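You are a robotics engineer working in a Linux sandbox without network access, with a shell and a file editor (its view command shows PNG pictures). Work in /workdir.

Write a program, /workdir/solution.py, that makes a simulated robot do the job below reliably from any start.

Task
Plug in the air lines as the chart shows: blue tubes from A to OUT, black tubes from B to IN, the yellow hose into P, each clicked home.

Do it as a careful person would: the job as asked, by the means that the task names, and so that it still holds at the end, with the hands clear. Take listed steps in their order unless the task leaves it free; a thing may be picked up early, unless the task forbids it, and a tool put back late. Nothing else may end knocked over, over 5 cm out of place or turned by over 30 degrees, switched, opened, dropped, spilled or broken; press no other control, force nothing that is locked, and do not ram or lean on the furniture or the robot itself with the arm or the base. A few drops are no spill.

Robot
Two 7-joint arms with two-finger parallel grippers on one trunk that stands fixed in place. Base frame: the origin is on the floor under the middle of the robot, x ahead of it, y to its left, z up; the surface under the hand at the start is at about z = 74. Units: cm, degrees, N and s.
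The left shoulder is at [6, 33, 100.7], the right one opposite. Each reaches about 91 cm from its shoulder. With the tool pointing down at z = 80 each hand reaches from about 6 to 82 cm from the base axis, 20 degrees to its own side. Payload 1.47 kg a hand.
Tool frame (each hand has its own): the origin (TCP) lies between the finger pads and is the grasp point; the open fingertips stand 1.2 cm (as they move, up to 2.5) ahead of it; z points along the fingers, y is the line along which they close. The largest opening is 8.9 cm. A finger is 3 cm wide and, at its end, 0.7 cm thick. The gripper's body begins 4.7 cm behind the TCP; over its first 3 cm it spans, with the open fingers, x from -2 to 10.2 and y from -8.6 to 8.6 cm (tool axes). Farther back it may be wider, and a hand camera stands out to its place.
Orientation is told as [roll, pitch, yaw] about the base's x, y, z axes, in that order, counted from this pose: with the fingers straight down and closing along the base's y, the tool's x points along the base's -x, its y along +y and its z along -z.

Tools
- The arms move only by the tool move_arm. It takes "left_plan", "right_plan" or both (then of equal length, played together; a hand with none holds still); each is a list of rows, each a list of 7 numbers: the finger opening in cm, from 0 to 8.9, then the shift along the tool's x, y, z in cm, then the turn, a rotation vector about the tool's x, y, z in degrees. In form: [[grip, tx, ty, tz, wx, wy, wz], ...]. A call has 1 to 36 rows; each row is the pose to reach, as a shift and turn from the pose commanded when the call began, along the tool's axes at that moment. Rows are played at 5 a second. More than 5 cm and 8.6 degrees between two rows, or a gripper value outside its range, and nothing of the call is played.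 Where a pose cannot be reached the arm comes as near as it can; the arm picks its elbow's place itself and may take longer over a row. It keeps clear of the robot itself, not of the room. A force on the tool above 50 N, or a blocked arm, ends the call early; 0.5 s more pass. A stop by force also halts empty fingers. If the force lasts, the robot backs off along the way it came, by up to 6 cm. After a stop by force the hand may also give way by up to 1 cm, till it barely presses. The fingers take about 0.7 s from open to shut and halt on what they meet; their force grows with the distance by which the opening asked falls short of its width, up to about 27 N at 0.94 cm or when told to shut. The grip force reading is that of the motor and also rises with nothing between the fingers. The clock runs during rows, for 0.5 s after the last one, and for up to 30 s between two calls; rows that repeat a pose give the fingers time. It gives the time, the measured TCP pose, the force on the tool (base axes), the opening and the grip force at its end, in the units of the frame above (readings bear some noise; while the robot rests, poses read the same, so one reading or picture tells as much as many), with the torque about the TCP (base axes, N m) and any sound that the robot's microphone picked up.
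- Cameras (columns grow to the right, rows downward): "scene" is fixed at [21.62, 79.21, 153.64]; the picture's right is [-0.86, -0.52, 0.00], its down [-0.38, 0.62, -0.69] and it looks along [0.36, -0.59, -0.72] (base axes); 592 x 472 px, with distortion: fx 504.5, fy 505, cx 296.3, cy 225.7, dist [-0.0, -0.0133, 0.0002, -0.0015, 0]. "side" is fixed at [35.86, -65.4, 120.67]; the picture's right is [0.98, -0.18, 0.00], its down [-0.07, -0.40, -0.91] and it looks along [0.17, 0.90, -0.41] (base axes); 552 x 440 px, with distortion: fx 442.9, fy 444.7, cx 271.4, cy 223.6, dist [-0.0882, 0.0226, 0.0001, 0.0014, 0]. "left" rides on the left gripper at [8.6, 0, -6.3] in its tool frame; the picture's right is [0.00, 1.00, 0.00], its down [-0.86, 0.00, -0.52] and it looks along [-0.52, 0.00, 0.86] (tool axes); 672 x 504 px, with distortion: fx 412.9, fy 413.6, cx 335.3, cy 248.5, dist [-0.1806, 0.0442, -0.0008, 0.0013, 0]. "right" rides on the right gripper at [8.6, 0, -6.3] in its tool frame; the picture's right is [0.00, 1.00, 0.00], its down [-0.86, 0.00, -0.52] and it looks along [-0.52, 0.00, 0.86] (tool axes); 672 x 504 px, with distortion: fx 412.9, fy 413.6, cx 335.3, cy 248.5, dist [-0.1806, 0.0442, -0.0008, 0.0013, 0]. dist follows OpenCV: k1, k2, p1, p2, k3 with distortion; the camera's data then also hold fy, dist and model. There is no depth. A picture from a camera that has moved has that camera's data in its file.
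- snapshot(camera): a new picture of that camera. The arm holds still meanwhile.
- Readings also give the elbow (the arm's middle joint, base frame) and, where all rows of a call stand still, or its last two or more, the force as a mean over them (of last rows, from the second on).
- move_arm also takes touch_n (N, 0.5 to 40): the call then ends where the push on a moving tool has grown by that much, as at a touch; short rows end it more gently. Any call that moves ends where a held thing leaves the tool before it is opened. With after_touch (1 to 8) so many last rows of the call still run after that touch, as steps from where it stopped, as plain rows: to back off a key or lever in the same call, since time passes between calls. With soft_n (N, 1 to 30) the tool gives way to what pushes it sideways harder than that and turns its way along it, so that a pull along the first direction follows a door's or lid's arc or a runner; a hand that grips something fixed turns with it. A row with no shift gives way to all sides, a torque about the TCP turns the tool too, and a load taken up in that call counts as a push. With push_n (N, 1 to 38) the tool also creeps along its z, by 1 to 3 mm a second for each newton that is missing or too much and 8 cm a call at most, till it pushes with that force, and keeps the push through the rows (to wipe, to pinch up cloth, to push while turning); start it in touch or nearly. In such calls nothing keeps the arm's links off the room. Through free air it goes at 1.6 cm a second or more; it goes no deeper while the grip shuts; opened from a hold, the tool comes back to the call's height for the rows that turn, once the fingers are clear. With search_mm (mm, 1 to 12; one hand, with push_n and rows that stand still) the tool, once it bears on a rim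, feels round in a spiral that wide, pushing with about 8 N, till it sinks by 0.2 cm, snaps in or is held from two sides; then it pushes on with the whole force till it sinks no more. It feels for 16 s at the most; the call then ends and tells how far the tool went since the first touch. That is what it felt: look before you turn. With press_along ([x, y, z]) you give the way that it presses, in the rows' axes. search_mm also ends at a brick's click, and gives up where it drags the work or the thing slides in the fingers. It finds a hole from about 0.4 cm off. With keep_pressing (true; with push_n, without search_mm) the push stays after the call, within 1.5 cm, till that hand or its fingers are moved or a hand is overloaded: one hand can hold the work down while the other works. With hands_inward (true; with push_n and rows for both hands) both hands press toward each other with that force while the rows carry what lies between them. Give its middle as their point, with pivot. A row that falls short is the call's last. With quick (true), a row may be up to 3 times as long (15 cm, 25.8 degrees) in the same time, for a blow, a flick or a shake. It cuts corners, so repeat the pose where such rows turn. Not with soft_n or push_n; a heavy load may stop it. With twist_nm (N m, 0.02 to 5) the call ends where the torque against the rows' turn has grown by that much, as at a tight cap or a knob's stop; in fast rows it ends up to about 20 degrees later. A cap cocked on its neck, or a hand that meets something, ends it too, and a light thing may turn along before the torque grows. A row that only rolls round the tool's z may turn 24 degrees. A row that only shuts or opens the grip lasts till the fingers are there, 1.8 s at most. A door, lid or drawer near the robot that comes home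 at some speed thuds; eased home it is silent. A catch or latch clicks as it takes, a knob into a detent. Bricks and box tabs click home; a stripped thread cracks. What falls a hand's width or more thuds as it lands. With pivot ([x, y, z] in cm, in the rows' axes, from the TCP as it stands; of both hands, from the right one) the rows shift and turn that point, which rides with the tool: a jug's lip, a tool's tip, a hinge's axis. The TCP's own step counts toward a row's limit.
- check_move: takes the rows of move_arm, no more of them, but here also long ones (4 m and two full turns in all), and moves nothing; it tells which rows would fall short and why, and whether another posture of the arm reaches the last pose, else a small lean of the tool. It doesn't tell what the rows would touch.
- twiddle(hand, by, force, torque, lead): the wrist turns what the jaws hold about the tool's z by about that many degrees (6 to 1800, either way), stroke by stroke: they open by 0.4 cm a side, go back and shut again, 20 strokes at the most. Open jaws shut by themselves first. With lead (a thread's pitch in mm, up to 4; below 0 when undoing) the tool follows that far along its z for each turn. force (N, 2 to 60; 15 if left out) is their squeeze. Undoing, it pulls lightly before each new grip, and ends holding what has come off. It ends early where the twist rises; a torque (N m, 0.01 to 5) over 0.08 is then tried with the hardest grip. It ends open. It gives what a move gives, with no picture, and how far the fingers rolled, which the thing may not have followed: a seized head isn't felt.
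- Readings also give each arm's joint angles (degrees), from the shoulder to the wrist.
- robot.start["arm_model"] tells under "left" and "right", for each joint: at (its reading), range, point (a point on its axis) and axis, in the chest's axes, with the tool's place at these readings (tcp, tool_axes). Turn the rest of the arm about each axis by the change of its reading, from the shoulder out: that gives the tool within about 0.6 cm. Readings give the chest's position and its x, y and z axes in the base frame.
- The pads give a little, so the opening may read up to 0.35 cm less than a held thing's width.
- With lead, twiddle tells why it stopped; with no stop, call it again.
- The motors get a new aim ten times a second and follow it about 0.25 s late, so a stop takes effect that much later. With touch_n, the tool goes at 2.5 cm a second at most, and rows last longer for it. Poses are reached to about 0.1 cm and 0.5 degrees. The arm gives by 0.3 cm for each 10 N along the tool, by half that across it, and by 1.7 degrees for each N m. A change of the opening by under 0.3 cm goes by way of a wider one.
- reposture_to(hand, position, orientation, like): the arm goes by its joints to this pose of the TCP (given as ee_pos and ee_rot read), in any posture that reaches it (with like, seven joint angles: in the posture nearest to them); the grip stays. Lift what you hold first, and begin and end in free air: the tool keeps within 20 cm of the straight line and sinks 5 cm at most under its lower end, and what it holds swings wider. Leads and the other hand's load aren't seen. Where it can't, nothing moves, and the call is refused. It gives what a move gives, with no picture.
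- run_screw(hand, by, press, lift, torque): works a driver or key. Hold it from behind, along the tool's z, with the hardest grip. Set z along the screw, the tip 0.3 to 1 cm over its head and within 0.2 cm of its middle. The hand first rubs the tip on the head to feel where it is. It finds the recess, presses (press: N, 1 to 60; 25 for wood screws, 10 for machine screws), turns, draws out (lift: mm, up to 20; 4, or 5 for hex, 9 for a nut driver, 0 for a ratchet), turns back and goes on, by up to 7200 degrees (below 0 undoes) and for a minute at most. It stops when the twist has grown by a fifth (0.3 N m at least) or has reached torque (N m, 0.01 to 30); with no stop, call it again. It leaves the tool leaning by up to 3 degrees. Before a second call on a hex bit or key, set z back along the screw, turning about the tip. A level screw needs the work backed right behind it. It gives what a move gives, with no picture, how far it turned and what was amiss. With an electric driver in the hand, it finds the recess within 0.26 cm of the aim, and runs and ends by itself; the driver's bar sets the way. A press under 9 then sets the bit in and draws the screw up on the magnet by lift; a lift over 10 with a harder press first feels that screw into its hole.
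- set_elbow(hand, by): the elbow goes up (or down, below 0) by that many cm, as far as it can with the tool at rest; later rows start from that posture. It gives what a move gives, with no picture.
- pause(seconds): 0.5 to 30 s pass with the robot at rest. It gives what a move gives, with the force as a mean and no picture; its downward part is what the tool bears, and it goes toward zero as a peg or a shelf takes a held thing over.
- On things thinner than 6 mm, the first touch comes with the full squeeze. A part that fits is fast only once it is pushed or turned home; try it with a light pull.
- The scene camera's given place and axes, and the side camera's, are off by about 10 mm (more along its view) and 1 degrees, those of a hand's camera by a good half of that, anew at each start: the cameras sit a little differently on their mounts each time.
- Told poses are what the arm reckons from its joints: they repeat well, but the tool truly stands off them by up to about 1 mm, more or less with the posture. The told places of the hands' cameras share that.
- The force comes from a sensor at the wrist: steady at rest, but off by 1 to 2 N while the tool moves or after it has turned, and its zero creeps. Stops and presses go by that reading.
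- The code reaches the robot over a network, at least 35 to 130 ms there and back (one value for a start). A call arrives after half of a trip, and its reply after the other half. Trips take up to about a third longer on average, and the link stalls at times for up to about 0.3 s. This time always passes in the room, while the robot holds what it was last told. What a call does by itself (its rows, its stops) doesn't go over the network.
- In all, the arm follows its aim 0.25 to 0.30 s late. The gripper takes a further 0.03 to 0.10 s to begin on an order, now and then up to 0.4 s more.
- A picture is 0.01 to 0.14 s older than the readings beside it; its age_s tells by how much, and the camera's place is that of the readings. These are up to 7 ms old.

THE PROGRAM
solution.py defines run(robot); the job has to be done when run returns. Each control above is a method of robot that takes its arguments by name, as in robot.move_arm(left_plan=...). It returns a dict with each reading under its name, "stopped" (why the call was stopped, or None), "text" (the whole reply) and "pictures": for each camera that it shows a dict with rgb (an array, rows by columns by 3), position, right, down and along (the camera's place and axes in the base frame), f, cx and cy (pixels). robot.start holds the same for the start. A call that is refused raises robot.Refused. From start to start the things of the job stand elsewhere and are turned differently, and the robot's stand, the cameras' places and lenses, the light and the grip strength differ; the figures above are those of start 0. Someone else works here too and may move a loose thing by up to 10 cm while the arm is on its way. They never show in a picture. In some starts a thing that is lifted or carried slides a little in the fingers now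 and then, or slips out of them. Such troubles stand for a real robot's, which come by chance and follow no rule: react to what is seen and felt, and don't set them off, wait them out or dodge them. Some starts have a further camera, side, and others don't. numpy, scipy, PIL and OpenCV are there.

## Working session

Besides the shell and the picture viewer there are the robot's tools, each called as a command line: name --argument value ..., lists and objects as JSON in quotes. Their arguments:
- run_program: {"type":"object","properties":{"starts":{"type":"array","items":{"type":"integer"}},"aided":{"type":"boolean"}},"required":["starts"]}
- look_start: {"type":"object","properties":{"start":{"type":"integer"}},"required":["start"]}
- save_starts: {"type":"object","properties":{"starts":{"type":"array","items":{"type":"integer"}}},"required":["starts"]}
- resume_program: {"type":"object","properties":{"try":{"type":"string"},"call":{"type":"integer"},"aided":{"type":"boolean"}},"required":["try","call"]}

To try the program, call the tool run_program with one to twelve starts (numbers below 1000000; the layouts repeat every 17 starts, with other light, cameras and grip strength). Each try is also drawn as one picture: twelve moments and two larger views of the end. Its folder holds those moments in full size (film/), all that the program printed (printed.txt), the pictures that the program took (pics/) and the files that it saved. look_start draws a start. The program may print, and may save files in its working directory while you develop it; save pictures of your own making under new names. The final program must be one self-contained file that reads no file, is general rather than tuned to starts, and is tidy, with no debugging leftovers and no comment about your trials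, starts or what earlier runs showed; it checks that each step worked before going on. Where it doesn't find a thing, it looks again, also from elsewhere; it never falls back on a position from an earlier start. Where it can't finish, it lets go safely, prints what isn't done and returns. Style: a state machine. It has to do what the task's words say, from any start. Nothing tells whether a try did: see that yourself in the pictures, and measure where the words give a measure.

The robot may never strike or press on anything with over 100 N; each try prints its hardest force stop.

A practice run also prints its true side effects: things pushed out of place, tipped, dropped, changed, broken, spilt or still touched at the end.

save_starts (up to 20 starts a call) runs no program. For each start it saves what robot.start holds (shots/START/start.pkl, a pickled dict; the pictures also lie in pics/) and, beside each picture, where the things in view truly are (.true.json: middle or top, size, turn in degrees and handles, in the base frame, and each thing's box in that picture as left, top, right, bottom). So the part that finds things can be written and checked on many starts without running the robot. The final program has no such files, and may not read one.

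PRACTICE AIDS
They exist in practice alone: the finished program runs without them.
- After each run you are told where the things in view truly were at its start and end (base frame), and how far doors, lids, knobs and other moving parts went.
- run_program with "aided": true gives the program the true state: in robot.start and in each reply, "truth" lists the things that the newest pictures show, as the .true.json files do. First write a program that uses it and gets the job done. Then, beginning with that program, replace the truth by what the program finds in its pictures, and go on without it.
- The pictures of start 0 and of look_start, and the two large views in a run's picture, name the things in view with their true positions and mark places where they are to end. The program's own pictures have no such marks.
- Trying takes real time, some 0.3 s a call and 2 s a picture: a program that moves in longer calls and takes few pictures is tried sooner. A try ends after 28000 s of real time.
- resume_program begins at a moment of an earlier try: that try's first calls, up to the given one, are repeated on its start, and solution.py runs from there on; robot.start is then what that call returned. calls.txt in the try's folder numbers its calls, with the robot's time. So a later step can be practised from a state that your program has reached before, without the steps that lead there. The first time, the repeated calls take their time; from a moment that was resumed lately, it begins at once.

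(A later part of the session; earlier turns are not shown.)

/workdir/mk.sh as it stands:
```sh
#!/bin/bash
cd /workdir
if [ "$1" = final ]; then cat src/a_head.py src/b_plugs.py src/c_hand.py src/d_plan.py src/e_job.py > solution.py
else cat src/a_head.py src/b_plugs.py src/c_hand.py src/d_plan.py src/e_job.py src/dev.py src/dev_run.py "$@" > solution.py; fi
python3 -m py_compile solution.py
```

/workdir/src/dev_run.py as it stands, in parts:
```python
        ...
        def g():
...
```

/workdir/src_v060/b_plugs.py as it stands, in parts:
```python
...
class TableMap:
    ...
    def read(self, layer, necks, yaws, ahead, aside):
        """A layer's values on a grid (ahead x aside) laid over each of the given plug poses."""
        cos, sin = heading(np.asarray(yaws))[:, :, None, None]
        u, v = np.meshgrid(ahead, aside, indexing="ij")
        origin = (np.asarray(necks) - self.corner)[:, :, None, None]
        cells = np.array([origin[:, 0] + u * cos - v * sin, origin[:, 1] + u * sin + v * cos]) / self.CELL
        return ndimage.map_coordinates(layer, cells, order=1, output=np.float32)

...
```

run_program --starts '[36,37,39,41,42,43,44,45,46,47,48,50]' --aided true

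```text
start 36: the program ran to its end; ended at 452 s after 211 calls; force stops 0; side effects: none; picture: runs/062_start36/film.png
truly, at the start (base frame, cm): blue air tube middle [32.1, 8.9, 74.4]; blue air plug middle [34.7, -13.2, 74.7], turned -173.0 degrees; blue air plug middle [29.5, 31.1, 74.7], turned 7.0 degrees; black air tube middle [54.4, 28.7, 74.4]; black air plug middle [56.7, 6.5, 74.7], turned -174.0 degrees; black air plug middle [51.7, 50.9, 74.7], turned 6.0 degrees; blue air tube middle [46.6, 11.6, 74.4]; blue air plug middle [44.9, -10.6, 74.7], turned 176.0 degrees; blue air plug middle [47.9, 34.0, 74.7], turned -4.0 degrees; black air tube middle [51.7, 20.5, 74.4]; black air plug middle [53.8, -1.8, 74.7], turned -175.0 degrees; black air plug middle [49.5, 42.7, 74.7], turned 5.0 degrees; yellow air hose middle [46.2, -25.8, 74.8]; yellow air plug middle [55.7, -15.5, 74.8], turned -88.0 degrees
truly, at the end (base frame, cm): blue air tube middle [47.4, -4.3, 77.5]; blue air plug middle [58.8, -11.0, 79.8], turned -90.0 degrees; blue air plug middle [58.8, 0.2, 79.8], turned -90.0 degrees; black air tube middle [52.5, 29.6, 74.4]; black air plug middle [55.2, 7.4, 74.7], turned -171.0 degrees; black air plug middle [51.0, 51.8, 74.7], turned 0.0 degrees; blue air tube middle [41.1, 23.0, 76.0]; blue air plug middle [33.3, 41.7, 74.7], turned 0.0 degrees; blue air plug middle [58.8, 15.0, 79.8], turned -90.0 degrees; black air tube middle [43.9, 28.6, 74.4]; black air plug middle [43.5, 6.2, 74.7], turned 176.0 degrees; black air plug middle [43.3, 51.0, 74.7], turned 2.0 degrees; yellow air hose middle [40.6, -34.1, 74.8]; yellow air plug middle [31.3, -18.3, 74.8], turned -15.0 degrees; white bottle middle [56.7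, -90.5, 85.0], turned -61.0 degrees
shuffled by call 42
survey: the left arm fell short
Not plugged in: pusher OUT, pusher IN, 1B, P, 2B, lifter IN.

start 37: the program ran to its end; ended at 339 s after 151 calls; force stops 0; side effects: none; picture: runs/062_start37/film.png
truly, at the start (base frame, cm): blue air tube middle [32.4, 32.5, 74.4]; blue air plug middle [35.3, 10.3, 74.7], turned -173.0 degrees; blue air plug middle [29.6, 54.7, 74.7], turned 7.0 degrees; black air tube middle [45.7, 44.4, 74.4]; black air plug middle [42.7, 22.3, 74.7], turned 173.0 degrees; black air plug middle [48.4, 66.6, 74.7], turned -7.0 degrees; blue air tube middle [47.5, 24.7, 74.4]; blue air plug middle [44.9, 2.6, 74.7], turned 173.0 degrees; blue air plug middle [49.7, 47.0, 74.7], turned -6.0 degrees; black air tube middle [56.7, 39.3, 74.4]; black air plug middle [58.4, 17.1, 74.7], turned -176.0 degrees; black air plug middle [55.0, 61.6, 74.7], turned 4.0 degrees; yellow air hose middle [44.8, -12.1, 74.8]; yellow air plug middle [51.6, 0.9, 74.8], turned -95.0 degrees
truly, at the end (base frame, cm): blue air tube middle [44.1, 42.9, 76.0]; blue air plug middle [40.1, 63.5, 74.7], turned -6.0 degrees; blue air plug middle [58.9, 30.0, 79.8], turned -91.0 degrees; black air tube middle [56.9, 29.2, 74.6]; black air plug middle [57.9, 6.9, 74.7], turned -172.0 degrees; black air plug middle [58.5, 51.4, 74.7], turned -8.0 degrees; blue air tube middle [47.5, 9.2, 77.6]; blue air plug middle [58.8, 4.0, 79.8], turned -90.0 degrees; blue air plug middle [58.9, 15.2, 79.8], turned -90.0 degrees; black air tube middle [54.4, 44.7, 74.4]; black air plug middle [58.8, 22.8, 74.7], turned -169.0 degrees; black air plug middle [51.8, 67.0, 74.7], turned 1.0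 degrees; yellow air hose middle [40.9, -18.5, 74.8]; yellow air plug middle [32.7, -2.3, 74.8], turned -37.0 degrees; white bottle middle [56.7, -75.5, 85.0], turned -61.0 degrees; white bottle middle [56.4, -80.7, 85.0], turned -90.0 degrees
shuffled by call 41
Not plugged in: pusher OUT, pusher IN, 1B, P, 2B, lifter IN.

start 39: the program ran to its end; ended at 410 s after 183 calls; force stops 0; side effects: none; picture: runs/062_start39/film.png
truly, at the start (base frame, cm): blue air tube middle [36.9, 10.4, 74.4]; blue air plug middle [37.9, -11.9, 74.7], turned -178.0 degrees; blue air plug middle [36.0, 32.8, 74.7], turned 2.0 degrees; black air tube middle [39.9, 23.6, 74.4]; black air plug middle [41.7, 1.3, 74.7], turned -175.0 degrees; black air plug middle [37.7, 45.9, 74.7], turned 5.0 degrees; blue air tube middle [56.5, 17.1, 74.4]; blue air plug middle [56.1, -5.2, 74.7], turned 180.0 degrees; blue air plug middle [56.4, 39.5, 74.7], turned 0.0 degrees; black air tube middle [52.0, 20.8, 74.4]; black air plug middle [52.3, -1.5, 74.7], turned -179.0 degrees; black air plug middle [51.7, 43.2, 74.7], turned 1.0 degrees; yellow air hose middle [46.7, -27.9, 74.8]; yellow air plug middle [57.1, -19.3, 74.8], turned -84.0 degrees
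truly, at the end (base frame, cm): blue air tube middle [47.4, -4.4, 77.6]; blue air plug middle [58.8, -11.0, 79.8], turned -90.0 degrees; blue air plug middle [58.8, 0.2, 79.8], turned -90.0 degrees; black air tube middle [40.3, 23.7, 74.4]; black air plug middle [41.7, 1.3, 74.7], turned -175.0 degrees; black air plug middle [37.8, 45.9, 74.7], turned 10.0 degrees; blue air tube middle [44.4, 25.0, 76.4]; blue air plug middle [46.2, 43.9, 74.7], turned -32.0 degrees; blue air plug middle [58.8, 15.0, 79.8], turned -89.0 degrees; black air tube middle [54.8, 27.2, 74.7]; black air plug middle [57.2, 5.0, 74.7], turned 11.0 degrees; black air plug middle [53.3, 49.6, 74.8], turned -178.0 degrees; yellow air hose middle [41.3, -33.8, 74.8]; yellow air plug middle [32.6, -17.0, 74.8], turned -6.0 degrees; white bottle middle [56.7, -90.5, 85.0], turned -61.0 degrees
shuffled by call 42
survey: the left arm fell short
Not plugged in: pusher OUT, pusher IN, 1B, P, 2B, lifter IN.

start 41: the program ran to its end; ended at 337 s after 160 calls; force stops 0; side effects: none; picture: runs/062_start41/film.png
truly, at the start (base frame, cm): blue air tube middle [39.8, 28.7, 74.5]; blue air plug middle [37.3, 6.6, 74.8], turned 173.0 degrees; blue air plug middle [41.4, 51.0, 74.7], turned -3.0 degrees; black air tube middle [37.0, 15.6, 74.4]; black air plug middle [41.9, -6.3, 74.7], turned -167.0 degrees; black air plug middle [31.8, 37.3, 74.7], turned 13.0 degrees; blue air tube middle [44.4, 8.7, 74.4]; blue air plug middle [43.5, -13.6, 74.7], turned 178.0 degrees; blue air plug middle [44.8, 31.1, 74.7], turned -2.0 degrees; black air tube middle [50.2, 20.4, 74.4]; black air plug middle [53.3, -1.7, 74.7], turned -172.0 degrees; black air plug middle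 [47.1, 42.6, 74.7], turned 8.0 degrees; yellow air hose middle [44.0, -27.4, 74.8]; yellow air plug middle [50.3, -16.4, 74.8], turned -84.0 degrees; air line chart middle [82.4, 8.8, 91.6], turned -90.0 degrees
truly, at the end (base frame, cm): blue air tube middle [40.5, 21.8, 76.3]; blue air plug middle [35.2, 39.3, 74.7], turned -10.0 degrees; blue air plug middle [58.8, 15.0, 79.8], turned -90.0 degrees; black air tube middle [37.0, 15.6, 74.4]; black air plug middle [31.8, 37.3, 74.7], turned 13.0 degrees; blue air tube middle [47.5, -5.8, 77.6]; blue air plug middle [58.8, -11.0, 79.8], turned -90.0 degrees; blue air plug middle [58.8, 0.2, 79.8], turned -90.0 degrees; black air tube middle [51.2, 29.7, 74.4]; black air plug middle [54.9, 7.7, 74.7], turned -169.0 degrees; black air plug middle [49.0, 52.0, 74.7], turned 1.0 degrees; yellow air hose middle [39.9, -31.8, 74.8]; yellow air plug middle [31.4, -15.5, 74.8], turned -21.0 degrees; white bottle middle [56.7, -90.5, 85.0], turned -61.0 degrees
shuffled by call 41
Not plugged in: pusher OUT, pusher IN, 1B, P, 2B, lifter IN.

start 42: the program ran to its end; ended at 448 s after 213 calls; force stops 0; side effects: none; picture: runs/062_start42/film.png
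truly, at the start (base frame, cm): blue air tube middle [36.3, 26.4, 74.4]; blue air plug middle [36.7, 4.1, 74.7], turned -179.0 degrees; blue air plug middle [36.0, 48.8, 74.7], turned 1.0 degrees; black air tube middle [41.9, 23.5, 74.4]; black air plug middle [42.9, 1.1, 74.7], turned -177.0 degrees; black air plug middle [40.6, 45.8, 74.7], turned 3.0 degrees; blue air tube middle [58.8, 36.7, 74.4]; blue air plug middle [58.4, 14.4, 74.7], turned 180.0 degrees; blue air plug middle [58.7, 59.1, 74.7], turned 0.0 degrees; black air tube middle [51.5, 21.6, 74.4]; black air plug middle [52.9, -0.7, 74.7], turned -176.0 degrees; black air plug middle [50.0, 43.9, 74.7], turned 4.0 degrees; yellow air hose middle [46.1, -18.4, 74.8]; yellow air plug middle [55.7, -10.5, 74.8], turned -90.0 degrees
truly, at the end (base frame, cm): blue air tube middle [55.6, 24.8, 74.4]; blue air plug middle [57.0, 2.5, 74.7], turned -173.0 degrees; blue air plug middle [54.8, 47.2, 74.7], turned 3.0 degrees; black air tube middle [41.3, 40.0, 74.4]; black air plug middle [42.3, 17.7, 74.7], turned -176.0 degrees; black air plug middle [40.6, 62.3, 74.7], turned 0.0 degrees; blue air tube middle [47.4, 4.2, 77.7]; blue air plug middle [58.8, -1.0, 79.8], turned -90.0 degrees; blue air plug middle [58.8, 10.2, 79.8], turned -90.0 degrees; black air tube middle [49.3, 39.7, 74.4]; black air plug middle [52.3, 17.6, 74.7], turned -170.0 degrees; black air plug middle [49.1, 62.1, 74.7], turned -7.0 degrees; yellow air hose middle [41.2, -23.3, 74.8]; yellow air plug middle [34.4, -6.7, 74.8], turned -17.0 degrees; white bottle middle [56.7, -80.5, 85.0], turned -61.0 degrees; white bottle middle [56.4, -85.7, 85.0], turned -90.0 degrees
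shuffled by call 42
Not plugged in: pusher OUT, pusher IN, 1B, 1A, P, 2B, lifter IN.

start 43: the program ran to its end; ended at 449 s after 208 calls; force stops 0; side effects: none; picture: runs/062_start43/film.png
truly, at the start (base frame, cm): blue air tube middle [32.6, 40.1, 74.4]; blue air plug middle [35.2, 17.9, 74.7], turned -173.0 degrees; blue air plug middle [30.1, 62.3, 74.7], turned 7.0 degrees; black air tube middle [38.6, 24.5, 74.4]; black air plug middle [38.5, 2.2, 74.7], turned 180.0 degrees; black air plug middle [38.5, 46.9, 74.7], turned 0.0 degrees; blue air tube middle [49.5, 43.4, 74.5]; blue air plug middle [50.7, 21.2, 74.8], turned -171.0 degrees; blue air plug middle [49.0, 65.8, 74.7], turned 0.0 degrees; black air tube middle [50.4, 31.3, 74.4]; black air plug middle [48.5, 9.1, 74.7], turned 176.0 degrees; black air plug middle [52.4, 53.6, 74.7], turned -5.0 degrees; yellow air hose middle [39.6, -13.1, 74.8]; yellow air plug middle [47.0, -4.5, 74.8], turned -93.0 degrees
truly, at the end (base frame, cm): blue air tube middle [37.2, 39.1, 76.2]; blue air plug middle [36.1, 57.1, 74.7], turned -28.0 degrees; blue air plug middle [53.8, 30.0, 79.8], turned -90.0 degrees; black air tube middle [41.3, 47.3, 74.6]; black air plug middle [50.5, 27.1, 74.7], turned 26.0 degrees; black air plug middle [35.1, 68.7, 74.8], turned -171.0 degrees; blue air tube middle [42.4, 9.2, 77.7]; blue air plug middle [53.7, 4.0, 79.8], turned -90.0 degrees; blue air plug middle [53.8, 15.2, 79.8], turned -90.0 degrees; black air tube middle [51.6, 46.6, 74.4]; black air plug middle [47.4, 24.7, 74.7], turned 167.0 degrees; black air plug middle [53.9, 68.7, 74.7], turned -1.0 degrees; yellow air hose middle [35.2, -17.8, 74.8]; yellow air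 plug middle [27.5, -2.0, 74.8], turned -24.0 degrees; white bottle middle [51.7, -75.5, 85.0], turned -61.0 degrees; white bottle middle [51.5, -80.7, 85.0], turned -90.0 degrees
shuffled by call 42
Not plugged in: pusher OUT, pusher IN, 1B, P, 2B, lifter IN.

start 44: the program ran to its end; ended at 454 s after 220 calls; force stops 0; side effects: none; picture: runs/062_start44/film.png
truly, at the start (base frame, cm): blue air tube middle [41.5, 24.3, 74.4]; blue air plug middle [42.5, 2.2, 74.7], turned 177.0 degrees; blue air plug middle [39.6, 46.5, 74.7], turned 2.0 degrees; black air tube middle [42.1, 31.9, 74.6]; black air plug middle [36.6, 10.6, 74.7], turned 157.0 degrees; black air plug middle [42.0, 54.0, 74.7], turned 8.0 degrees; blue air tube middle [52.5, 26.1, 74.4]; blue air plug middle [48.9, 4.1, 74.7], turned 171.0 degrees; blue air plug middle [55.0, 48.4, 74.7], turned -4.0 degrees; black air tube middle [56.8, 43.1, 74.4]; black air plug middle [58.8, 20.9, 74.7], turned -175.0 degrees; black air plug middle [54.7, 65.4, 74.7], turned 5.0 degrees; yellow air hose middle [44.6, -12.9, 74.8]; yellow air plug middle [52.0, -3.5, 74.8], turned -89.0 degrees; air line chart middle [82.3, 18.5, 91.6], turned -92.0 degrees
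truly, at the end (base frame, cm): blue air tube middle [47.4, 10.6, 77.5]; blue air plug middle [58.8, 4.0, 79.8], turned -90.0 degrees; blue air plug middle [58.8, 15.2, 79.7], turned -91.0 degrees; black air tube middle [42.5, 43.9, 74.4]; black air plug middle [43.4, 21.5, 74.7], turned -174.0 degrees; black air plug middle [42.3, 66.2, 74.7], turned 0.0 degrees; blue air tube middle [51.4, 19.9, 74.4]; blue air plug middle [48.6, -2.3, 74.7], turned 174.0 degrees; blue air plug middle [53.0, 42.2, 74.7], turned -1.0 degrees; black air tube middle [52.0, 44.9, 74.5]; black air plug middle [54.6, 22.8, 74.7], turned -172.0 degrees; black air plug middle [50.6, 67.3, 74.7], turned 0.0 degrees; yellow air hose middle [40.2, -17.0, 74.8]; yellow air plug middle [32.6, -0.6, 74.8], turned -23.0 degrees; white bottle middle [56.7, -75.5, 85.0], turned -61.0 degrees; white bottle middle [56.4, -80.7, 85.0], turned -90.0 degrees
shuffled by call 43
pick: the grip on the blue plug is not true
Not plugged in: pusher OUT, pusher IN, 1B, 1A, P, 2B, lifter IN.

start 45: the program ran to its end; ended at 429 s after 216 calls; force stops 0; side effects: none; picture: runs/062_start45/film.png
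truly, at the start (base frame, cm): blue air tube middle [40.4, 18.1, 74.4]; blue air plug middle [41.3, -4.3, 74.7], turned -178.0 degrees; blue air plug middle [39.6, 40.4, 74.7], turned 2.0 degrees; black air tube middle [45.5, 5.8, 74.4]; black air plug middle [44.4, -16.6, 74.7], turned 178.0 degrees; black air plug middle [46.3, 28.1, 74.7], turned -2.0 degrees; blue air tube middle [60.2, 20.8, 74.4]; blue air plug middle [63.6, -1.2, 74.7], turned -171.0 degrees; blue air plug middle [55.9, 42.8, 74.7], turned 10.0 degrees; black air tube middle [58.8, 10.8, 74.4]; black air plug middle [59.7, -11.5, 74.7], turned -178.0 degrees; black air plug middle [58.7, 33.2, 74.8], turned 0.0 degrees; yellow air hose middle [50.7, -29.2, 74.8]; yellow air plug middle [59.3, -18.5, 74.8], turned -95.0 degrees
truly, at the end (base frame, cm): blue air tube middle [40.4, 18.1, 74.4]; blue air plug middle [41.3, -4.3, 74.7], turned -178.0 degrees; blue air plug middle [39.6, 40.4, 74.7], turned 2.0 degrees; black air tube middle [54.7, 25.1, 74.5]; black air plug middle [58.5, 3.1, 74.7], turned -170.0 degrees; black air plug middle [50.5, 47.0, 74.7], turned 11.0 degrees; blue air tube middle [54.7, 19.2, 74.4]; blue air plug middle [64.3, -0.8, 74.7], turned -159.0 degrees; blue air plug middle [42.0, 37.3, 74.7], turned 36.0 degrees; black air tube middle [56.4, 23.0, 74.7]; black air plug middle [57.0, 0.8, 74.7], turned -176.0 degrees; black air plug middle [56.7, 45.4, 74.7], turned -1.0 degrees; yellow air hose middle [44.9, -34.1, 74.8]; yellow air plug middle [37.6, -16.3, 74.8], turned -29.0 degrees
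shuffled by call 42
pick: the black plug does not show where it was seen
pick: the black plug does not show where it was seen
pick: the black plug does not show where it was seen
pick: the black plug does not show where it was seen
pick: the fingers closed without the black plug
Not plugged in: pusher OUT, pusher IN, 1B, 1A, P, 2B, 2A, lifter OUT, lifter IN.

start 46: the program ran to its end; ended at 429 s after 196 calls; force stops 0; side effects: none; picture: runs/062_start46/film.png
truly, at the start (base frame, cm): blue air tube middle [29.0, 13.2, 74.4]; blue air plug middle [33.2, -8.7, 74.7], turned -169.0 degrees; blue air plug middle [24.8, 35.2, 74.7], turned 11.0 degrees; black air tube middle [39.3, 29.3, 74.4]; black air plug middle [37.5, 7.0, 74.7], turned 176.0 degrees; black air plug middle [40.7, 51.6, 74.7], turned -4.0 degrees; blue air tube middle [47.9, 19.6, 74.4]; blue air plug middle [42.1, -1.9, 74.7], turned 167.0 degrees; blue air plug middle [52.3, 41.4, 74.7], turned -9.0 degrees; black air tube middle [46.5, 28.1, 74.5]; black air plug middle [49.9, 6.2, 74.8], turned -166.0 degrees; black air plug middle [45.9, 50.5, 74.7], turned -3.0 degrees; yellow air hose middle [41.7, -21.6, 74.8]; yellow air plug middle [52.2, -14.2, 74.8], turned -97.0 degrees; air line chart middle [77.5, 13.5, 91.6], turned -88.0 degrees
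truly, at the end (base frame, cm): blue air tube middle [35.6, 29.3, 76.2]; blue air plug middle [53.8, 20.0, 79.8], turned -90.0 degrees; blue air plug middle [26.4, 47.6, 74.7], turned 7.0 degrees; black air tube middle [39.7, 34.6, 74.4]; black air plug middle [38.1, 12.3, 74.7], turned 176.0 degrees; black air plug middle [40.6, 57.0, 74.7], turned 0.0 degrees; blue air tube middle [42.3, -0.8, 77.5]; blue air plug middle [53.8, 5.2, 79.8], turned -90.0 degrees; blue air plug middle [53.8, -6.0, 79.8], turned -90.0 degrees; black air tube middle [46.3, 32.9, 74.4]; black air plug middle [53.1, 12.2, 74.7], turned -151.0 degrees; black air plug middle [45.9, 55.0, 74.7], turned -9.0 degrees; yellow air hose middle [35.7, -28.4, 74.8]; yellow air plug middle [27.5, -12.1, 74.8], turned -15.0 degrees; white bottle middle [51.4, -90.7, 85.0], turned -90.0 degrees
shuffled by call 45
Not plugged in: pusher OUT, pusher IN, 1B, P, 2B, lifter IN.

start 47: the program ran to its end; ended at 466 s after 210 calls; force stops 0; side effects: none; picture: runs/062_start47/film.png
truly, at the start (base frame, cm): blue air tube middle [43.4, 21.8, 74.4]; blue air plug middle [38.9, -0.1, 74.7], turned 168.0 degrees; blue air plug middle [48.0, 43.6, 74.7], turned -12.0 degrees; black air tube middle [44.2, 2.8, 74.4]; black air plug middle [40.3, -19.3, 74.7], turned 170.0 degrees; black air plug middle [47.8, 24.8, 74.7], turned -10.0 degrees; blue air tube middle [53.4, 17.0, 74.4]; blue air plug middle [53.3, -5.3, 74.7], turned -180.0 degrees; blue air plug middle [53.1, 39.4, 74.7], turned 0.0 degrees; black air tube middle [61.2, 23.7, 74.4]; black air plug middle [59.1, 1.4, 74.7], turned 174.0 degrees; black air plug middle [63.4, 45.9, 74.7], turned -6.0 degrees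; yellow air hose middle [50.6, -32.6, 74.8]; yellow air plug middle [59.6, -22.8, 74.8], turned -83.0 degrees
truly, at the end (base frame, cm): blue air tube middle [52.4, -9.5, 77.5]; blue air plug middle [63.8, -16.0, 79.8], turned -90.0 degrees; blue air plug middle [63.8, -4.8, 79.8], turned -90.0 degrees; black air tube middle [48.2, 26.0, 74.4]; black air plug middle [44.6, 4.1, 74.7], turned 167.0 degrees; black air plug middle [49.6, 48.3, 74.7], turned -4.0 degrees; blue air tube middle [46.6, 18.2, 76.0]; blue air plug middle [40.7, 37.1, 74.7], turned -7.0 degrees; blue air plug middle [63.8, 10.0, 79.8], turned -90.0 degrees; black air tube middle [56.5, 23.4, 74.4]; black air plug middle [59.2, 1.3, 74.7], turned -172.0 degrees; black air plug middle [55.7, 45.8, 74.7], turned -1.0 degrees; yellow air hose middle [45.3, -34.2, 74.8]; yellow air plug middle [36.8, -15.2, 74.8], turned -9.0 degrees
shuffled by call 42
pick: the grip on the blue plug is not true
Not plugged in: pusher OUT, pusher IN, 1B, P, 2B, lifter IN.

start 48: the program ran to its end; ended at 461 s after 202 calls; force stops 0; side effects: none; picture: runs/062_start48/film.png
truly, at the start (base frame, cm): blue air tube middle [34.3, 23.5, 74.4]; blue air plug middle [34.9, 1.2, 74.7], turned -179.0 degrees; blue air plug middle [33.8, 45.9, 74.7], turned 1.0 degrees; black air tube middle [52.2, 23.5, 74.4]; black air plug middle [55.3, 1.4, 74.7], turned -174.0 degrees; black air plug middle [47.8, 45.4, 74.7], turned 12.0 degrees; blue air tube middle [42.6, 17.1, 74.4]; blue air plug middle [46.7, -4.9, 74.7], turned -169.0 degrees; blue air plug middle [38.1, 39.0, 74.7], turned 11.0 degrees; black air tube middle [58.0, 8.4, 74.4]; black air plug middle [59.1,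 -13.9, 74.7], turned -177.0 degrees; black air plug middle [56.7, 30.7, 74.7], turned 3.0 degrees; yellow air hose middle [46.4, -26.8, 74.8]; yellow air plug middle [56.4, -19.3, 74.8], turned -97.0 degrees
truly, at the end (base frame, cm): blue air tube middle [47.4, -4.4, 77.6]; blue air plug middle [58.8, -11.0, 79.8], turned -90.0 degrees; blue air plug middle [58.8, 0.2, 79.8], turned -90.0 degrees; black air tube middle [51.3, 30.1, 74.4]; black air plug middle [54.7, 8.0, 74.7], turned -169.0 degrees; black air plug middle [49.3, 52.3, 74.7], turned 1.0 degrees; blue air tube middle [42.6, 23.6, 76.0]; blue air plug middle [39.7, 42.7, 74.7], turned -17.0 degrees; blue air plug middle [58.9, 15.0, 79.8], turned -90.0 degrees; black air tube middle [55.6, 29.9, 74.4]; black air plug middle [57.6, 7.6, 74.7], turned -175.0 degrees; black air plug middle [54.4, 52.2, 74.7], turned 0.0 degrees; yellow air hose middle [40.9, -33.2, 74.8]; yellow air plug middle [34.3, -17.2, 74.8], turned -23.0 degrees; white bottle middle [56.7, -90.5, 85.0], turned -61.0 degrees
shuffled by call 42
survey: the left arm fell short
Not plugged in: pusher OUT, pusher IN, 1B, P, 2B, lifter IN.

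start 50: the program ran to its end; ended at 419 s after 188 calls; force stops 0; side effects: none; picture: runs/062_start50/film.png
truly, at the start (base frame, cm): blue air tube middle [37.7, 14.8, 74.4]; blue air plug middle [38.0, -7.5, 74.7], turned -179.0 degrees; blue air plug middle [37.4, 37.2, 74.7], turned 1.0 degrees; black air tube middle [42.4, 14.3, 74.4]; black air plug middle [39.8, -7.9, 74.7], turned 172.0 degrees; black air plug middle [43.4, 36.6, 74.7], turned -1.0 degrees; blue air tube middle [45.6, 12.1, 74.4]; blue air plug middle [43.4, -10.0, 74.7], turned 175.0 degrees; blue air plug middle [47.1, 34.4, 74.7], turned -5.0 degrees; black air tube middle [55.6, 22.1, 74.4]; black air plug middle [59.1, 0.0, 74.7], turned -171.0 degrees; black air plug middle [52.1, 44.2, 74.7], turned 9.0 degrees; yellow air hose middle [45.0, -25.0, 74.8]; yellow air plug middle [52.7, -13.0, 74.8], turned -87.0 degrees
truly, at the end (base frame, cm): blue air tube middle [41.6, 24.7, 76.2]; blue air plug middle [37.1, 43.5, 74.7], turned -14.0 degrees; blue air plug middle [58.8, 15.0, 79.8], turned -90.0 degrees; black air tube middle [43.0, 29.8, 74.4]; black air plug middle [41.9, 7.4, 74.7], turned 177.0 degrees; black air plug middle [43.5, 52.1, 74.7], turned 0.0 degrees; blue air tube middle [47.4, -5.8, 77.7]; blue air plug middle [58.8, -11.0, 79.8], turned -89.0 degrees; blue air plug middle [58.8, 0.2, 79.8], turned -90.0 degrees; black air tube middle [52.0, 29.8, 74.4]; black air plug middle [55.9, 7.8, 74.7], turned -169.0 degrees; black air plug middle [49.5, 52.1, 74.7], turned 1.0 degrees; yellow air hose middle [39.9, -32.8, 74.8]; yellow air plug middle [31.1, -17.1, 74.8], turned -24.0 degrees
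shuffled by call 42
survey: the left arm fell short
Not plugged in: pusher OUT, pusher IN, 1B, P, 2B, lifter IN.
```

```bash
cd /workdir && ./mk.sh final; cat > rk.py <<'E'
import glob,sys,re,ast
for run in sorted(glob.glob('runs/'+sys.argv[1])):
    L=open(run+'/dev.txt').read().split('\n'); print(run[5:]); st=None; show=0; go=False
    for l in L:
        if l.startswith('HARNESS done'): go=True
        if not go: continue
        if l.startswith('=='): st=l.split()[1]
        if l.startswith('grip') and st=='CHOOSE': print('  ',re.sub(r', 0\.\d+\)',')',l[5:]).split('depth')[0]); g=l
        if st=='RAKE' and l.startswith('  #'):
            m=re.search(r'#(\d+).*? (\[.*?\]) (\[.*?\]) F (\[.*?\]) w (\S+) \S+ q (\[.*?\]) (.{0,40})',l)
            if ' n=1 ' in l or m.group(7).strip() or 1: 
                if '-v' in sys.argv: print('        ',m.group(1),m.group(2),m.group(4),m.group(6),m.group(7))
            show=1
        if l.startswith('seen') and show:
            col=g.split("'")[1]; print('      after:',[(p[1],p[2]) for p in ast.literal_eval(l[5:]) if p[0]==col]); show=0
        if l.startswith('!!'): print('     ',st,l[:110])
E
python3 rk.py '062*'
```

```text
062_start36
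   right ('yellow', [-4.2, -25.6], 3) 1.05 0 0  room 0.81 strain 0.0 -> ('yellow', [-28.9, -28.9], 55) 
   left ('black', [-10.5, 32.8], 96) 1.05 0 0  room 1.04 strain 0.0 -> ('black', [-10.3, 42.0], 90) 
   left ('black', [-2.4, 30.9], 87) 0.0 0 36.0 RAKE-0.5 room inf strain 0.0 -> 2A 
      SURVEY !! Setback('the left arm fell short')
      after: [([-3.4, -13.2], -90), ([-7.1, -2.4], -82), ([-14.3, 41.6], 96), ([-10.7, 30.7], 102)]
   left ('black', [-10.7, 30.7], 102) 1.05 0 0.0 PART room 0.7 strain 0.0 -> ('black', [-8.8, 42.0], 90) 
   left ('black', [-16.4, 36.9], 108) 1.05 0 0  room 1.1 strain 0.0 -> ('black', [-15.8, 42.0], 90) 
   left ('blue', [-30.3, 21.1], 94) 1.05 0.0 0.0  room 1.15 strain 0.03 -> 2A 
   right ('blue', [-21.7, -38.3], -76) 1.05 0.0 0.0  room 1.15 strain 0.0 -> lifter OUT 
   left ('blue', [-12.4, 23.9], 87) 1.05 0.0 0.0 PART room 0.7 strain 0.0 -> 1A 
062_start37
   left ('yellow', [-8.4, -24.2], -3) 1.05 0 0  room 1.03 strain 0.0 -> ('yellow', [-27.4, -27.4], 55) 
   left ('black', [-5.2, 36.7], 88) 1.05 0 -8  room 1.1 strain 0.0 -> ('black', [-8.0, 42.0], 90) 
   left ('blue', [-10.3, 21.9], 84) 1.05 0.0 0.0  room 1.15 strain 0.0 -> 2A 
   right ('blue', [-22.4, -39.9], -80) 1.05 0.0 0.0  room 1.15 strain 0.0 -> lifter OUT 
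   left ('blue', [-30.5, 29.5], 96) 1.05 0.0 0.0  room 1.07 strain 0.0 -> 1A 
062_start39
   right ('yellow', [-2.7, -29.6], 6) 1.05 0 0  room 0.71 strain 0.12 -> ('yellow', [-27.4, -27.4], 55) 
   left ('black', [-2.0, 31.4], 78) 0.0 0 36.0 RAKE0.5 room inf strain 0.0 -> 2A 
      SURVEY !! Setback('the left arm fell short')
      after: [([-6.4, -12.4], -88), ([-18.3, -8.5], -84), ([-11.4, 31.7], 104), ([-22.3, 35.8], 96)]
   left ('black', [-11.4, 31.7], 104) 1.05 0 0.0 PART room 0.7 strain 0.0 -> ('black', [-10.9, 42.0], 90) 
   left ('blue', [-23.9, 22.7], 93) 1.05 0.0 0.0 PART room 0.7 strain 0.0 -> 2A 
   right ('blue', [-16.5, -39.3], -68) 1.05 0.0 0.0  room 1.15 strain 0.0 -> lifter OUT 
   left ('blue', [-12.3, 26.1], 122) 1.05 0.0 0.0 PART room 0.7 strain 0.0 -> 1A 
062_start41
   left ('yellow', [-9.8, -26.3], 6) 1.05 0 0  room 1.02 strain 0.15 -> ('yellow', [-28.9, -25.9], 55) 
   left ('black', [-2.5, 21.2], 87) 0.0 0 36.0 RAKE1.5 room inf strain 0.0 -> 2A 
      after: [([-18.0, -16.3], -75), ([-11.6, 21.0], 106), ([-28.1, 27.3], 104), ([-1.3, -22.3], -84)]
   left ('black', [-11.6, 21.0], 106) 1.05 0 0  room 1.12 strain 0.0 -> ('black', [-11.0, 42.0], 90) 
   left ('blue', [-15.3, 21.0], 88) 1.05 0.0 0.0  room 1.15 strain 0.0 -> 2A 
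   right ('blue', [-24.0, -39.5], -84) 1.05 0.0 0.0  room 1.13 strain 0.0 -> lifter OUT 
   left ('blue', [-18.5, 40.9], 86) 1.05 0.0 0.0  room 1.05 strain 0.0 -> 1A 
062_start42
   left ('yellow', [-4.3, -30.5], 2) 1.05 0 0  room 0.86 strain 0.06 -> ('yellow', [-25.9, -27.4], 55) 
   left ('black', [-19.5, 25.5], 93) 1.05 0 0  room 1.15 strain 0.0 -> ('black', [-19.4, 42.0], 90) 
   left ('black', [-10.1, 23.7], 94) 1.05 0 0  room 1.15 strain 0.0 -> ('black', [-10.0, 42.0], 90) 
   left ('blue', [-1.3, 39.2], 90) 1.05 180 16  room 1.1 strain 0.0 -> ('blue', [-5.0, 42.2], 90) 
   left ('blue', [-5.7, 41.9], 88) 1.05 0.0 0.0  room 1.1 strain 0.0 -> 2A 
   right ('blue', [-20.2, -40.4], -70) 1.05 0.0 0.0  room 1.15 strain 0.0 -> lifter OUT 
   left ('blue', [-3.1, 24.4], 90) 0.0 0 36.0 RAKE5.5 room inf strain 0.0 -> 1A 
      after: [([-10.1, 24.0], 94), ([-2.6, -19.8], -82)]
   left ('blue', [-10.1, 24.0], 94) 1.05 0 0  room 0.07 strain 0.0 -> ('blue', [-5.2, 27.0], 94) 
062_start43
   left ('yellow', [-7.9, -29.7], -3) 1.05 0 0  room 0.94 strain 0.0 -> ('yellow', [-27.4, -27.4], 55) 
   left ('black', [-2.6, 21.5], 90) 0.0 0 36.0 RAKE2.5 room inf strain 0.0 -> 2A 
      after: [([-10.4, 21.5], 100), ([-1.6, -21.9], -75), ([-8.1, 28.4], 76), ([-6.3, -15.8], -90)]
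   left ('black', [-8.1, 28.4], 76) 1.05 0 0  room 1.1 strain 0.0 -> ('black', [-1.1, 43.4], 90) 
   left ('black', [-10.5, 21.8], 108) 1.05 0 0  room 0.07 strain 0.0 -> ('black', [-17.4, 39.0], 90) 
   left ('blue', [-8.2, 44.2], 76) 1.05 0.0 0.0  room 1.15 strain 0.0 -> 2A 
   right ('blue', [-19.3, -40.6], -70) 1.05 0.0 0.0  room 1.14 strain 0.0 -> lifter OUT 
   left ('black', [-20.1, 38.4], 104) 1.05 0 0  room 1.05 strain 0.0 -> ('black', [-19.6, 43.4], 90) 
   left ('blue', [-24.9, 37.0], 98) 1.05 0.0 0.0  room 1.09 strain 0.0 -> 1A 
062_start44
   left ('yellow', [-8.0, -28.5], 2) 1.05 0 0  room 0.98 strain 0.0 -> ('yellow', [-27.4, -25.9], 55) 
   left ('black', [-17.9, 29.0], 98) 1.05 0 0  room 1.11 strain 0.0 -> ('black', [-17.6, 42.0], 90) 
   left ('black', [-3.2, 31.6], 90) 1.05 0 -16  room 1.15 strain 0.0 -> ('black', [-8.0, 42.0], 90) 
   left ('blue', [-20.4, 21.5], 93) 1.05 0.0 0.0 PART room 0.7 strain 0.0 -> 2A 
   right ('blue', [-19.9, -39.3], -74) 1.05 0.0 0.0  room 1.15 strain 0.0 -> lifter OUT 
   left ('blue', [-5.2, 23.4], 84) 1.05 0 -8  room 0.26 strain 0.0 -> ('blue', [-12.3, 23.4], 84) 
   left ('blue', [-13.5, 23.8], 102) 1.05 0.0 0.0 PART room 0.7 strain 0.0 -> 1A 
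      PICK !! Setback('the grip on the blue plug is not true')
   left ('black', [-9.0, 36.8], 80) 1.05 0 0  room 0.99 strain 0.0 -> ('black', [-9.3, 42.0], 90) 
062_start45
   right ('yellow', [-5.6, -23.5], -3) 1.05 0 0  room 0.98 strain 0.0 -> ('yellow', [-27.4, -21.4], 55) 
   left ('black', [-7.0, 27.9], 98) 1.05 0 0.0 PART room 0.44 strain 0.0 -> ('black', [-3.5, 42.0], 90) 
      PICK !! Setback('the black plug does not show where it was seen')
   left ('black', [-7.0, 28.0], 98) 1.05 0 0  room 0.04 strain 0.0 -> ('black', [-3.5, 42.0], 90) 
      PICK !! Setback('the black plug does not show where it was seen')
   left ('black', [-7.0, 27.9], 98) -2.4 0 0.0  room 0.33 strain 0.0 -> ('black', [-3.5, 43.4], 90) 
      PICK !! Setback('the black plug does not show where it was seen')
   left ('black', [-7.1, 27.9], 99) 1.05 0 0  room 0.04 strain 0.0 -> ('black', [-3.5, 42.0], 90) 
      PICK !! Setback('the black plug does not show where it was seen')
   left ('black', [-7.0, 28.1], 98) 0.0 0 36.0 RAKE-1.5 room inf strain 0.0 -> 2A 
      after: [([-16.3, 27.0], 108), ([-6.6, -16.8], -90), ([-16.6, 31.1], 117), ([-4.7, -11.7], -84)]
   left ('black', [-16.6, 31.1], 117) 1.05 0 0  room 0.03 strain 0.0 -> ('black', [-14.2, 42.0], 90) 
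      PICK !! Setback('the fingers closed without the black plug')
   left ('black', [-15.5, 31.3], 116) 1.05 0 0.0 PART room 0.33 strain 0.0 -> ('black', [-14.6, 42.0], 90) 
   left ('black', [-14.8, 26.0], 106) 1.05 0 0.0 PART room 0.64 strain 0.0 -> ('black', [-8.2, 42.0], 90) 
062_start46
   left ('yellow', [-2.3, -29.2], -6) 1.05 0 0  room 0.99 strain 0.13 -> ('yellow', [-27.4, -27.4], 55) 
   left ('black', [-14.4, 36.7], 87) 1.05 0 0  room 1.05 strain 0.0 -> ('black', [-14.5, 42.0], 90) 
   left ('black', [-3.3, 34.5], 92) 1.05 0 -16  room 1.1 strain 0.0 -> ('black', [-8.0, 42.0], 90) 
   left ('blue', [-12.7, -16.7], -99) 1.05 0.0 0.0  room 1.14 strain 0.0 -> 2A 
   right ('blue', [-17.9, -37.5], -62) 1.05 0.0 0.0  room 1.15 strain 0.0 -> lifter OUT 
   right ('blue', [-21.5, -23.7], -80) 1.05 0 0  room 1.15 strain 0.0 -> ('blue', [-27.5, -19.2], -80) 
   left ('blue', [-27.3, -19.2], -80) 1.05 0.0 0.0  room 1.15 strain 0.83 -> 1A 
062_start47
   right ('yellow', [-5.3, -27.7], 8) 1.05 0 0  room 0.88 strain 0.29 -> ('yellow', [-28.9, -19.9], 55) 
   left ('black', [-17.2, 19.6], 80) 1.05 0 0  room 1.13 strain 0.0 -> ('black', [-14.6, 48.0], 90) 
   left ('blue', [-16.9, 38.5], 80) 1.05 0.0 0.0 PART room 0.59 strain 0.0 -> 2A 
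      PICK !! Setback('the grip on the blue plug is not true')
   left ('blue', [-19.7, 39.5], 80) 1.05 0.0 0.0  room 0.64 strain 0.0 -> 2A 
   right ('blue', [-23.6, -38.6], -82) 1.05 0.0 0.0  room 1.15 strain 0.0 -> lifter OUT 
   left ('blue', [-3.0, 33.2], 90) 0.0 0 36.0 RAKE1.5 room inf strain 0.0 -> 1A 
      after: [([-11.7, 33.0], 100), ([-1.1, -10.7], -74)]
   left ('blue', [-11.7, 33.0], 100) 1.05 0 0.0 PART room 0.5 strain 0.0 -> ('blue', [-13.2, 28.5], 100) 
   left ('blue', [-13.3, 28.5], 102) 1.05 0.0 0.0  room 1.09 strain 0.0 -> 1A 
062_start48
   right ('yellow', [-3.7, -29.5], -6) 1.05 0 0  room 1.01 strain 0.0 -> ('yellow', [-25.9, -27.4], 55) 
   left ('blue', [-26.0, 35.7], 90) 1.05 0.0 0.0  room 1.15 strain 0.0 -> 2A 
   right ('blue', [-19.4, -38.7], -70) 1.05 0.0 0.0  room 1.15 strain 0.0 -> lifter OUT 
   left ('black', [-2.5, 28.8], 87) 0.0 0 36.0 RAKE-1.5 room inf strain 0.0 -> 1A 
      SURVEY !! Setback('the left arm fell short')
      after: [([-3.3, 20.5], 90), ([-11.3, 27.6], 111), ([-4.1, -15.7], -90)]
   left ('black', [-11.3, 27.6], 111) 1.05 0 0  room 1.06 strain 0.0 -> ('black', [-10.6, 42.0], 90) 
   left ('black', [-3.3, 20.5], 90) 1.05 0 -16  room 1.05 strain 0.0 -> ('black', [-5.0, 42.0], 90) 
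   left ('blue', [-21.9, 28.8], 100) 1.05 0.0 0.0  room 1.15 strain 0.0 -> 1A 
062_start50
   left ('yellow', [-7.3, -23.1], 6) 1.05 0 0  room 0.96 strain 0.02 -> ('yellow', [-28.9, -27.4], 55) 
   left ('black', [-16.6, 26.5], 90) 1.05 0 0  room 1.15 strain 0.0 -> ('black', [-16.6, 42.0], 90) 
   left ('black', [-2.3, 32.1], 88) 0.0 0 36.0 RAKE0.5 room inf strain 0.0 -> 2A 
      SURVEY !! Setback('the left arm fell short')
      after: [([-18.1, -2.5], -92), ([-11.3, 30.9], 111), ([-3.0, -12.7], -94), ([-16.3, 42.1], 90)]
   left ('black', [-11.3, 30.9], 111) 1.05 0 0  room 0.94 strain 0.0 -> ('black', [-10.6, 42.0], 90) 
   left ('blue', [-13.0, 24.3], 86) 1.05 0.0 0.0  room 1.15 strain 0.0 -> 2A 
   right ('blue', [-23.0, -39.7], -80) 1.05 0.0 0.0  room 1.11 strain 0.0 -> lifter OUT 
   left ('blue', [-22.5, 27.0], 90) 1.05 0.0 0.0  room 1.15 strain 0.0 -> 1A 
```

```bash
cd /workdir && for s in 36 39 48; do grep -n -B14 -A3 'fell short' runs/062_start$s/dev.txt | grep -v snap | sed 's/real=[0-9]* //' | cut -c1-190; echo; done
```

```text
108-  #84 t=180.8 l n=15 [43.0, 45.53, 106.88] [-0.1, 0.1, 90.1] F [-0.1, -0.1, 0.1] w 8.85 0.0 q [4, -18, -20, 118, -6, 80, -103]  
110-seen [('blue', [-15.3, -20.7], -96, 0.85), ('black', [-3.6, -13.7], -90, 0.83), ('blue', [-25.2, -23.3], -82, 0.81), ('black', [-2.4, 30.9], 87, 0.77), ('yellow', [-28.7, -28.3], 75, 0.7
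111-== CHOOSE []
112-grip left ('black', [-2.4, 30.9], 87, 0.77) 0.0 0 36.0 RAKE-0.5 room inf strain 0.0 -> 2A depth -0.07
113-== RAKE []
114-  #86 t=185.0 l n=9 [51.23, 39.37, 86.58] [-35.7, -0.2, 89.8] F [0.6, -1.6, 0.4] w 0.0 20.5 q [62, -8, -70, 158, 11, -10, -111]  
115-  #87 t=186.8 l n=6 [57.42, 39.54, 78.1] [-36.0, 0.3, 90.1] F [0.2, -1.9, 0.2] w 0.0 21.3 q [139, -28, -143, 143, 22, -24, -126]  
116-  #88 t=189.7 l n=17 [58.28, 39.53, 77.04] [-36.1, 0.2, 90.3] F [0.3, -0.1, 0.0] w 0.0 20.3 q [142, -31, -145, 141, 23, -25, -127] stopped in row 11 (left hand): the force on the tool ch
117-  #89 t=190.5 l n=1 [58.27, 39.49, 77.13] [-36.1, 0.3, 90.2] F [0.3, 0.1, 0.3] w 0.0 20.0 q [141, -31, -145, 141, 23, -25, -127]  
118-  #90 t=194.5 l n=17 [49.89, 39.49, 77.27] [-36.2, 0.2, 90.2] F [1.2, -0.3, 2.4] w 0.0 20.1 q [127, -26, -135, 158, 14, -33, -121]  
119-  #91 t=196.6 l n=6 [42.52, 39.51, 87.27] [-36.0, 0.0, 90.4] F [-0.1, -0.2, 0.3] w 0.0 20.1 q [87, 23, -123, 161, -85, -37, -26]  
120-== SURVEY []
121-  #92 t=200.8 l n=17 [35.53, -4.91, 108.58] [-1.3, -4.9, 12.2] F [0.5, -0.5, 2.8] w 8.89 0.0 q [66, 37, -29, 47, -166, -95, 56]  {'left hand out of reach, approached as far as the arm ca
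122:!! Setback('the left arm fell short')
123-== RECOVER []
124-  #93 t=202.0 l n=3 [35.51, -4.92, 108.53] [-1.2, -4.8, 12.1] F [0.58, -0.45, 2.88] w 8.89 0.0 q [66, 37, -29, 47, -166, -95, 56]  
125-  #94 t=202.8 l n=1 [35.51, -4.92, 108.53] [-1.2, -4.8, 12.1] F [0.59, -0.49, 2.8] w 8.89 0.0 q [66, 37, -29, 47, -166, -95, 56]  

86-  #69 t=159.2 l n=15 [43.09, 45.7, 106.79] [0.1, -0.2, 90.2] F [-0.6, 0.4, 0.1] w 8.85 0.2 q [15, -20, -28, 118, -10, 80, -100]  
88-seen [('blue', [-22.1, -22.0], -88, 0.86), ('blue', [-4.0, 29.7], 92, 0.85), ('blue', [-3.8, -15.1], -92, 0.85), ('black', [-6.3, -12.2], -87, 0.75), ('yellow', [-27.3, -27.1], 84, 0.74),
89-== CHOOSE []
90-grip left ('black', [-2.0, 31.4], 78, 0.71) 0.0 0 36.0 RAKE0.5 room inf strain 0.0 -> 2A depth -0.12
91-== RAKE []
92-  #71 t=163.7 l n=9 [51.47, 38.83, 86.61] [-36.0, 0.5, 89.5] F [-0.2, 0.0, 0.1] w 0.0 23.0 q [64, -8, -74, 158, 0, -11, -103]  
93-  #72 t=165.7 l n=6 [57.59, 39.16, 78.06] [-36.2, -0.2, 90.1] F [-0.5, -0.2, 0.5] w 0.0 23.0 q [143, -28, -146, 143, 21, -24, -123]  
94-  #73 t=169.3 l n=17 [58.7, 39.15, 76.46] [-36.2, -0.2, 90.2] F [0.1, 0.2, 0.1] w 0.0 23.2 q [145, -32, -148, 140, 22, -26, -125] stopped in row 15 (left hand): the force on the tool chan
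95-  #74 t=170.2 l n=1 [58.76, 39.13, 76.65] [-36.2, -0.3, 90.2] F [0.3, -0.1, -0.3] w 0.0 22.3 q [145, -31, -148, 140, 22, -26, -125]  
96-  #75 t=174.5 l n=18 [50.19, 39.1, 76.65] [-36.2, -0.3, 90.2] F [0.1, 0.1, 0.6] w 0.0 22.2 q [132, -26, -140, 157, 13, -35, -120]  
97-  #76 t=176.6 l n=7 [42.81, 39.17, 86.74] [-36.3, -0.4, 90.3] F [-0.1, 0.3, -0.1] w 0.0 22.7 q [97, 18, -131, 162, -81, -31, -32]  
98-== SURVEY []
99-  #77 t=180.9 l n=17 [35.64, -4.87, 108.45] [-1.1, -4.9, 12.4] F [1.2, 0.9, 0.4] w 8.88 0.1 q [65, 37, -27, 48, -167, -95, 57]  {'left hand out of reach, approached as far as the arm can'
100:!! Setback('the left arm fell short')
101-== RECOVER []
102-  #78 t=182.2 l n=3 [35.64, -4.87, 108.44] [-1.1, -4.8, 12.4] F [1.31, 1.0, 0.54] w 8.88 0.0 q [65, 37, -27, 47, -167, -95, 57]  
103-  #79 t=183.1 l n=1 [35.64, -4.87, 108.44] [-1.1, -4.8, 12.4] F [1.26, 1.0, 0.58] w 8.88 0.1 q [65, 37, -27, 47, -167, -95, 57]  

147-  #113 t=256.6 l n=15 [43.15, 45.53, 106.72] [0.1, 0.3, 90.1] F [-0.2, 0.0, 0.2] w 8.88 0.0 q [15, -20, -29, 117, -9, 80, -100]  
149-seen [('blue', [-13.5, -15.0], -80, 0.85), ('black', [-2.5, 28.8], 87, 0.79), ('yellow', [-25.7, -27.2], 68, 0.74), ('blue', [-21.9, 28.7], 100, 0.71), ('black', [-4.0, -15.7], -90, 0.6)
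150-== CHOOSE ['2A', 'lifter OUT']
151-grip left ('black', [-2.5, 28.8], 87, 0.79) 0.0 0 36.0 RAKE-1.5 room inf strain 0.0 -> 1A depth -0.04
152-== RAKE ['2A', 'lifter OUT']
153-  #115 t=261.1 l n=9 [51.43, 38.35, 86.62] [-35.9, -0.2, 89.8] F [-0.6, 0.0, 0.2] w 0.0 22.8 q [58, -6, -68, 158, -5, -11, -97]  
154-  #116 t=263.1 l n=6 [57.56, 38.4, 78.06] [-36.3, -0.1, 89.9] F [-0.6, 0.5, -0.1] w 0.0 23.3 q [144, -27, -146, 144, 21, -25, -123]  
155-  #117 t=266.7 l n=17 [58.8, 38.34, 76.54] [-36.3, -0.2, 89.9] F [-0.2, 0.2, 0.5] w 0.0 22.4 q [146, -32, -148, 140, 22, -26, -124] stopped in row 15 (left hand): the force on the tool c
156-  #118 t=267.6 l n=1 [58.76, 38.32, 76.62] [-36.3, -0.1, 89.9] F [-0.1, 0.1, 0.2] w 0.0 22.6 q [146, -31, -148, 140, 22, -26, -124]  
157-  #119 t=271.9 l n=18 [49.91, 38.29, 76.68] [-36.3, -0.2, 89.9] F [0.0, -0.4, -0.3] w 0.0 23.0 q [133, -26, -140, 158, 14, -35, -119]  
158-  #120 t=274.0 l n=7 [42.55, 38.36, 86.71] [-36.2, -0.1, 90.1] F [0.2, 0.1, -0.8] w 0.0 22.3 q [102, 18, -135, 163, -81, -30, -31]  
159-== SURVEY ['2A', 'lifter OUT']
160-  #121 t=278.6 l n=17 [35.72, -5.01, 108.51] [-1.1, -4.9, 12.4] F [-2.2, 1.7, 0.9] w 8.88 0.1 q [62, 37, -22, 46, -171, -95, 59]  {'left hand out of reach, approached as far as the arm c
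161:!! Setback('the left arm fell short')
162-== RECOVER ['2A', 'lifter OUT']
163-  #122 t=279.9 l n=3 [35.7, -5.02, 108.49] [-1.1, -4.8, 12.4] F [-2.19, 1.65, 0.86] w 8.88 0.0 q [62, 37, -22, 46, -170, -95, 59]  
164-  #123 t=280.7 l n=1 [35.7, -5.02, 108.49] [-1.1, -4.8, 12.4] F [-2.16, 1.65, 0.87] w 8.88 0.1 q [62, 37, -22, 46, -170, -95, 59]  
```

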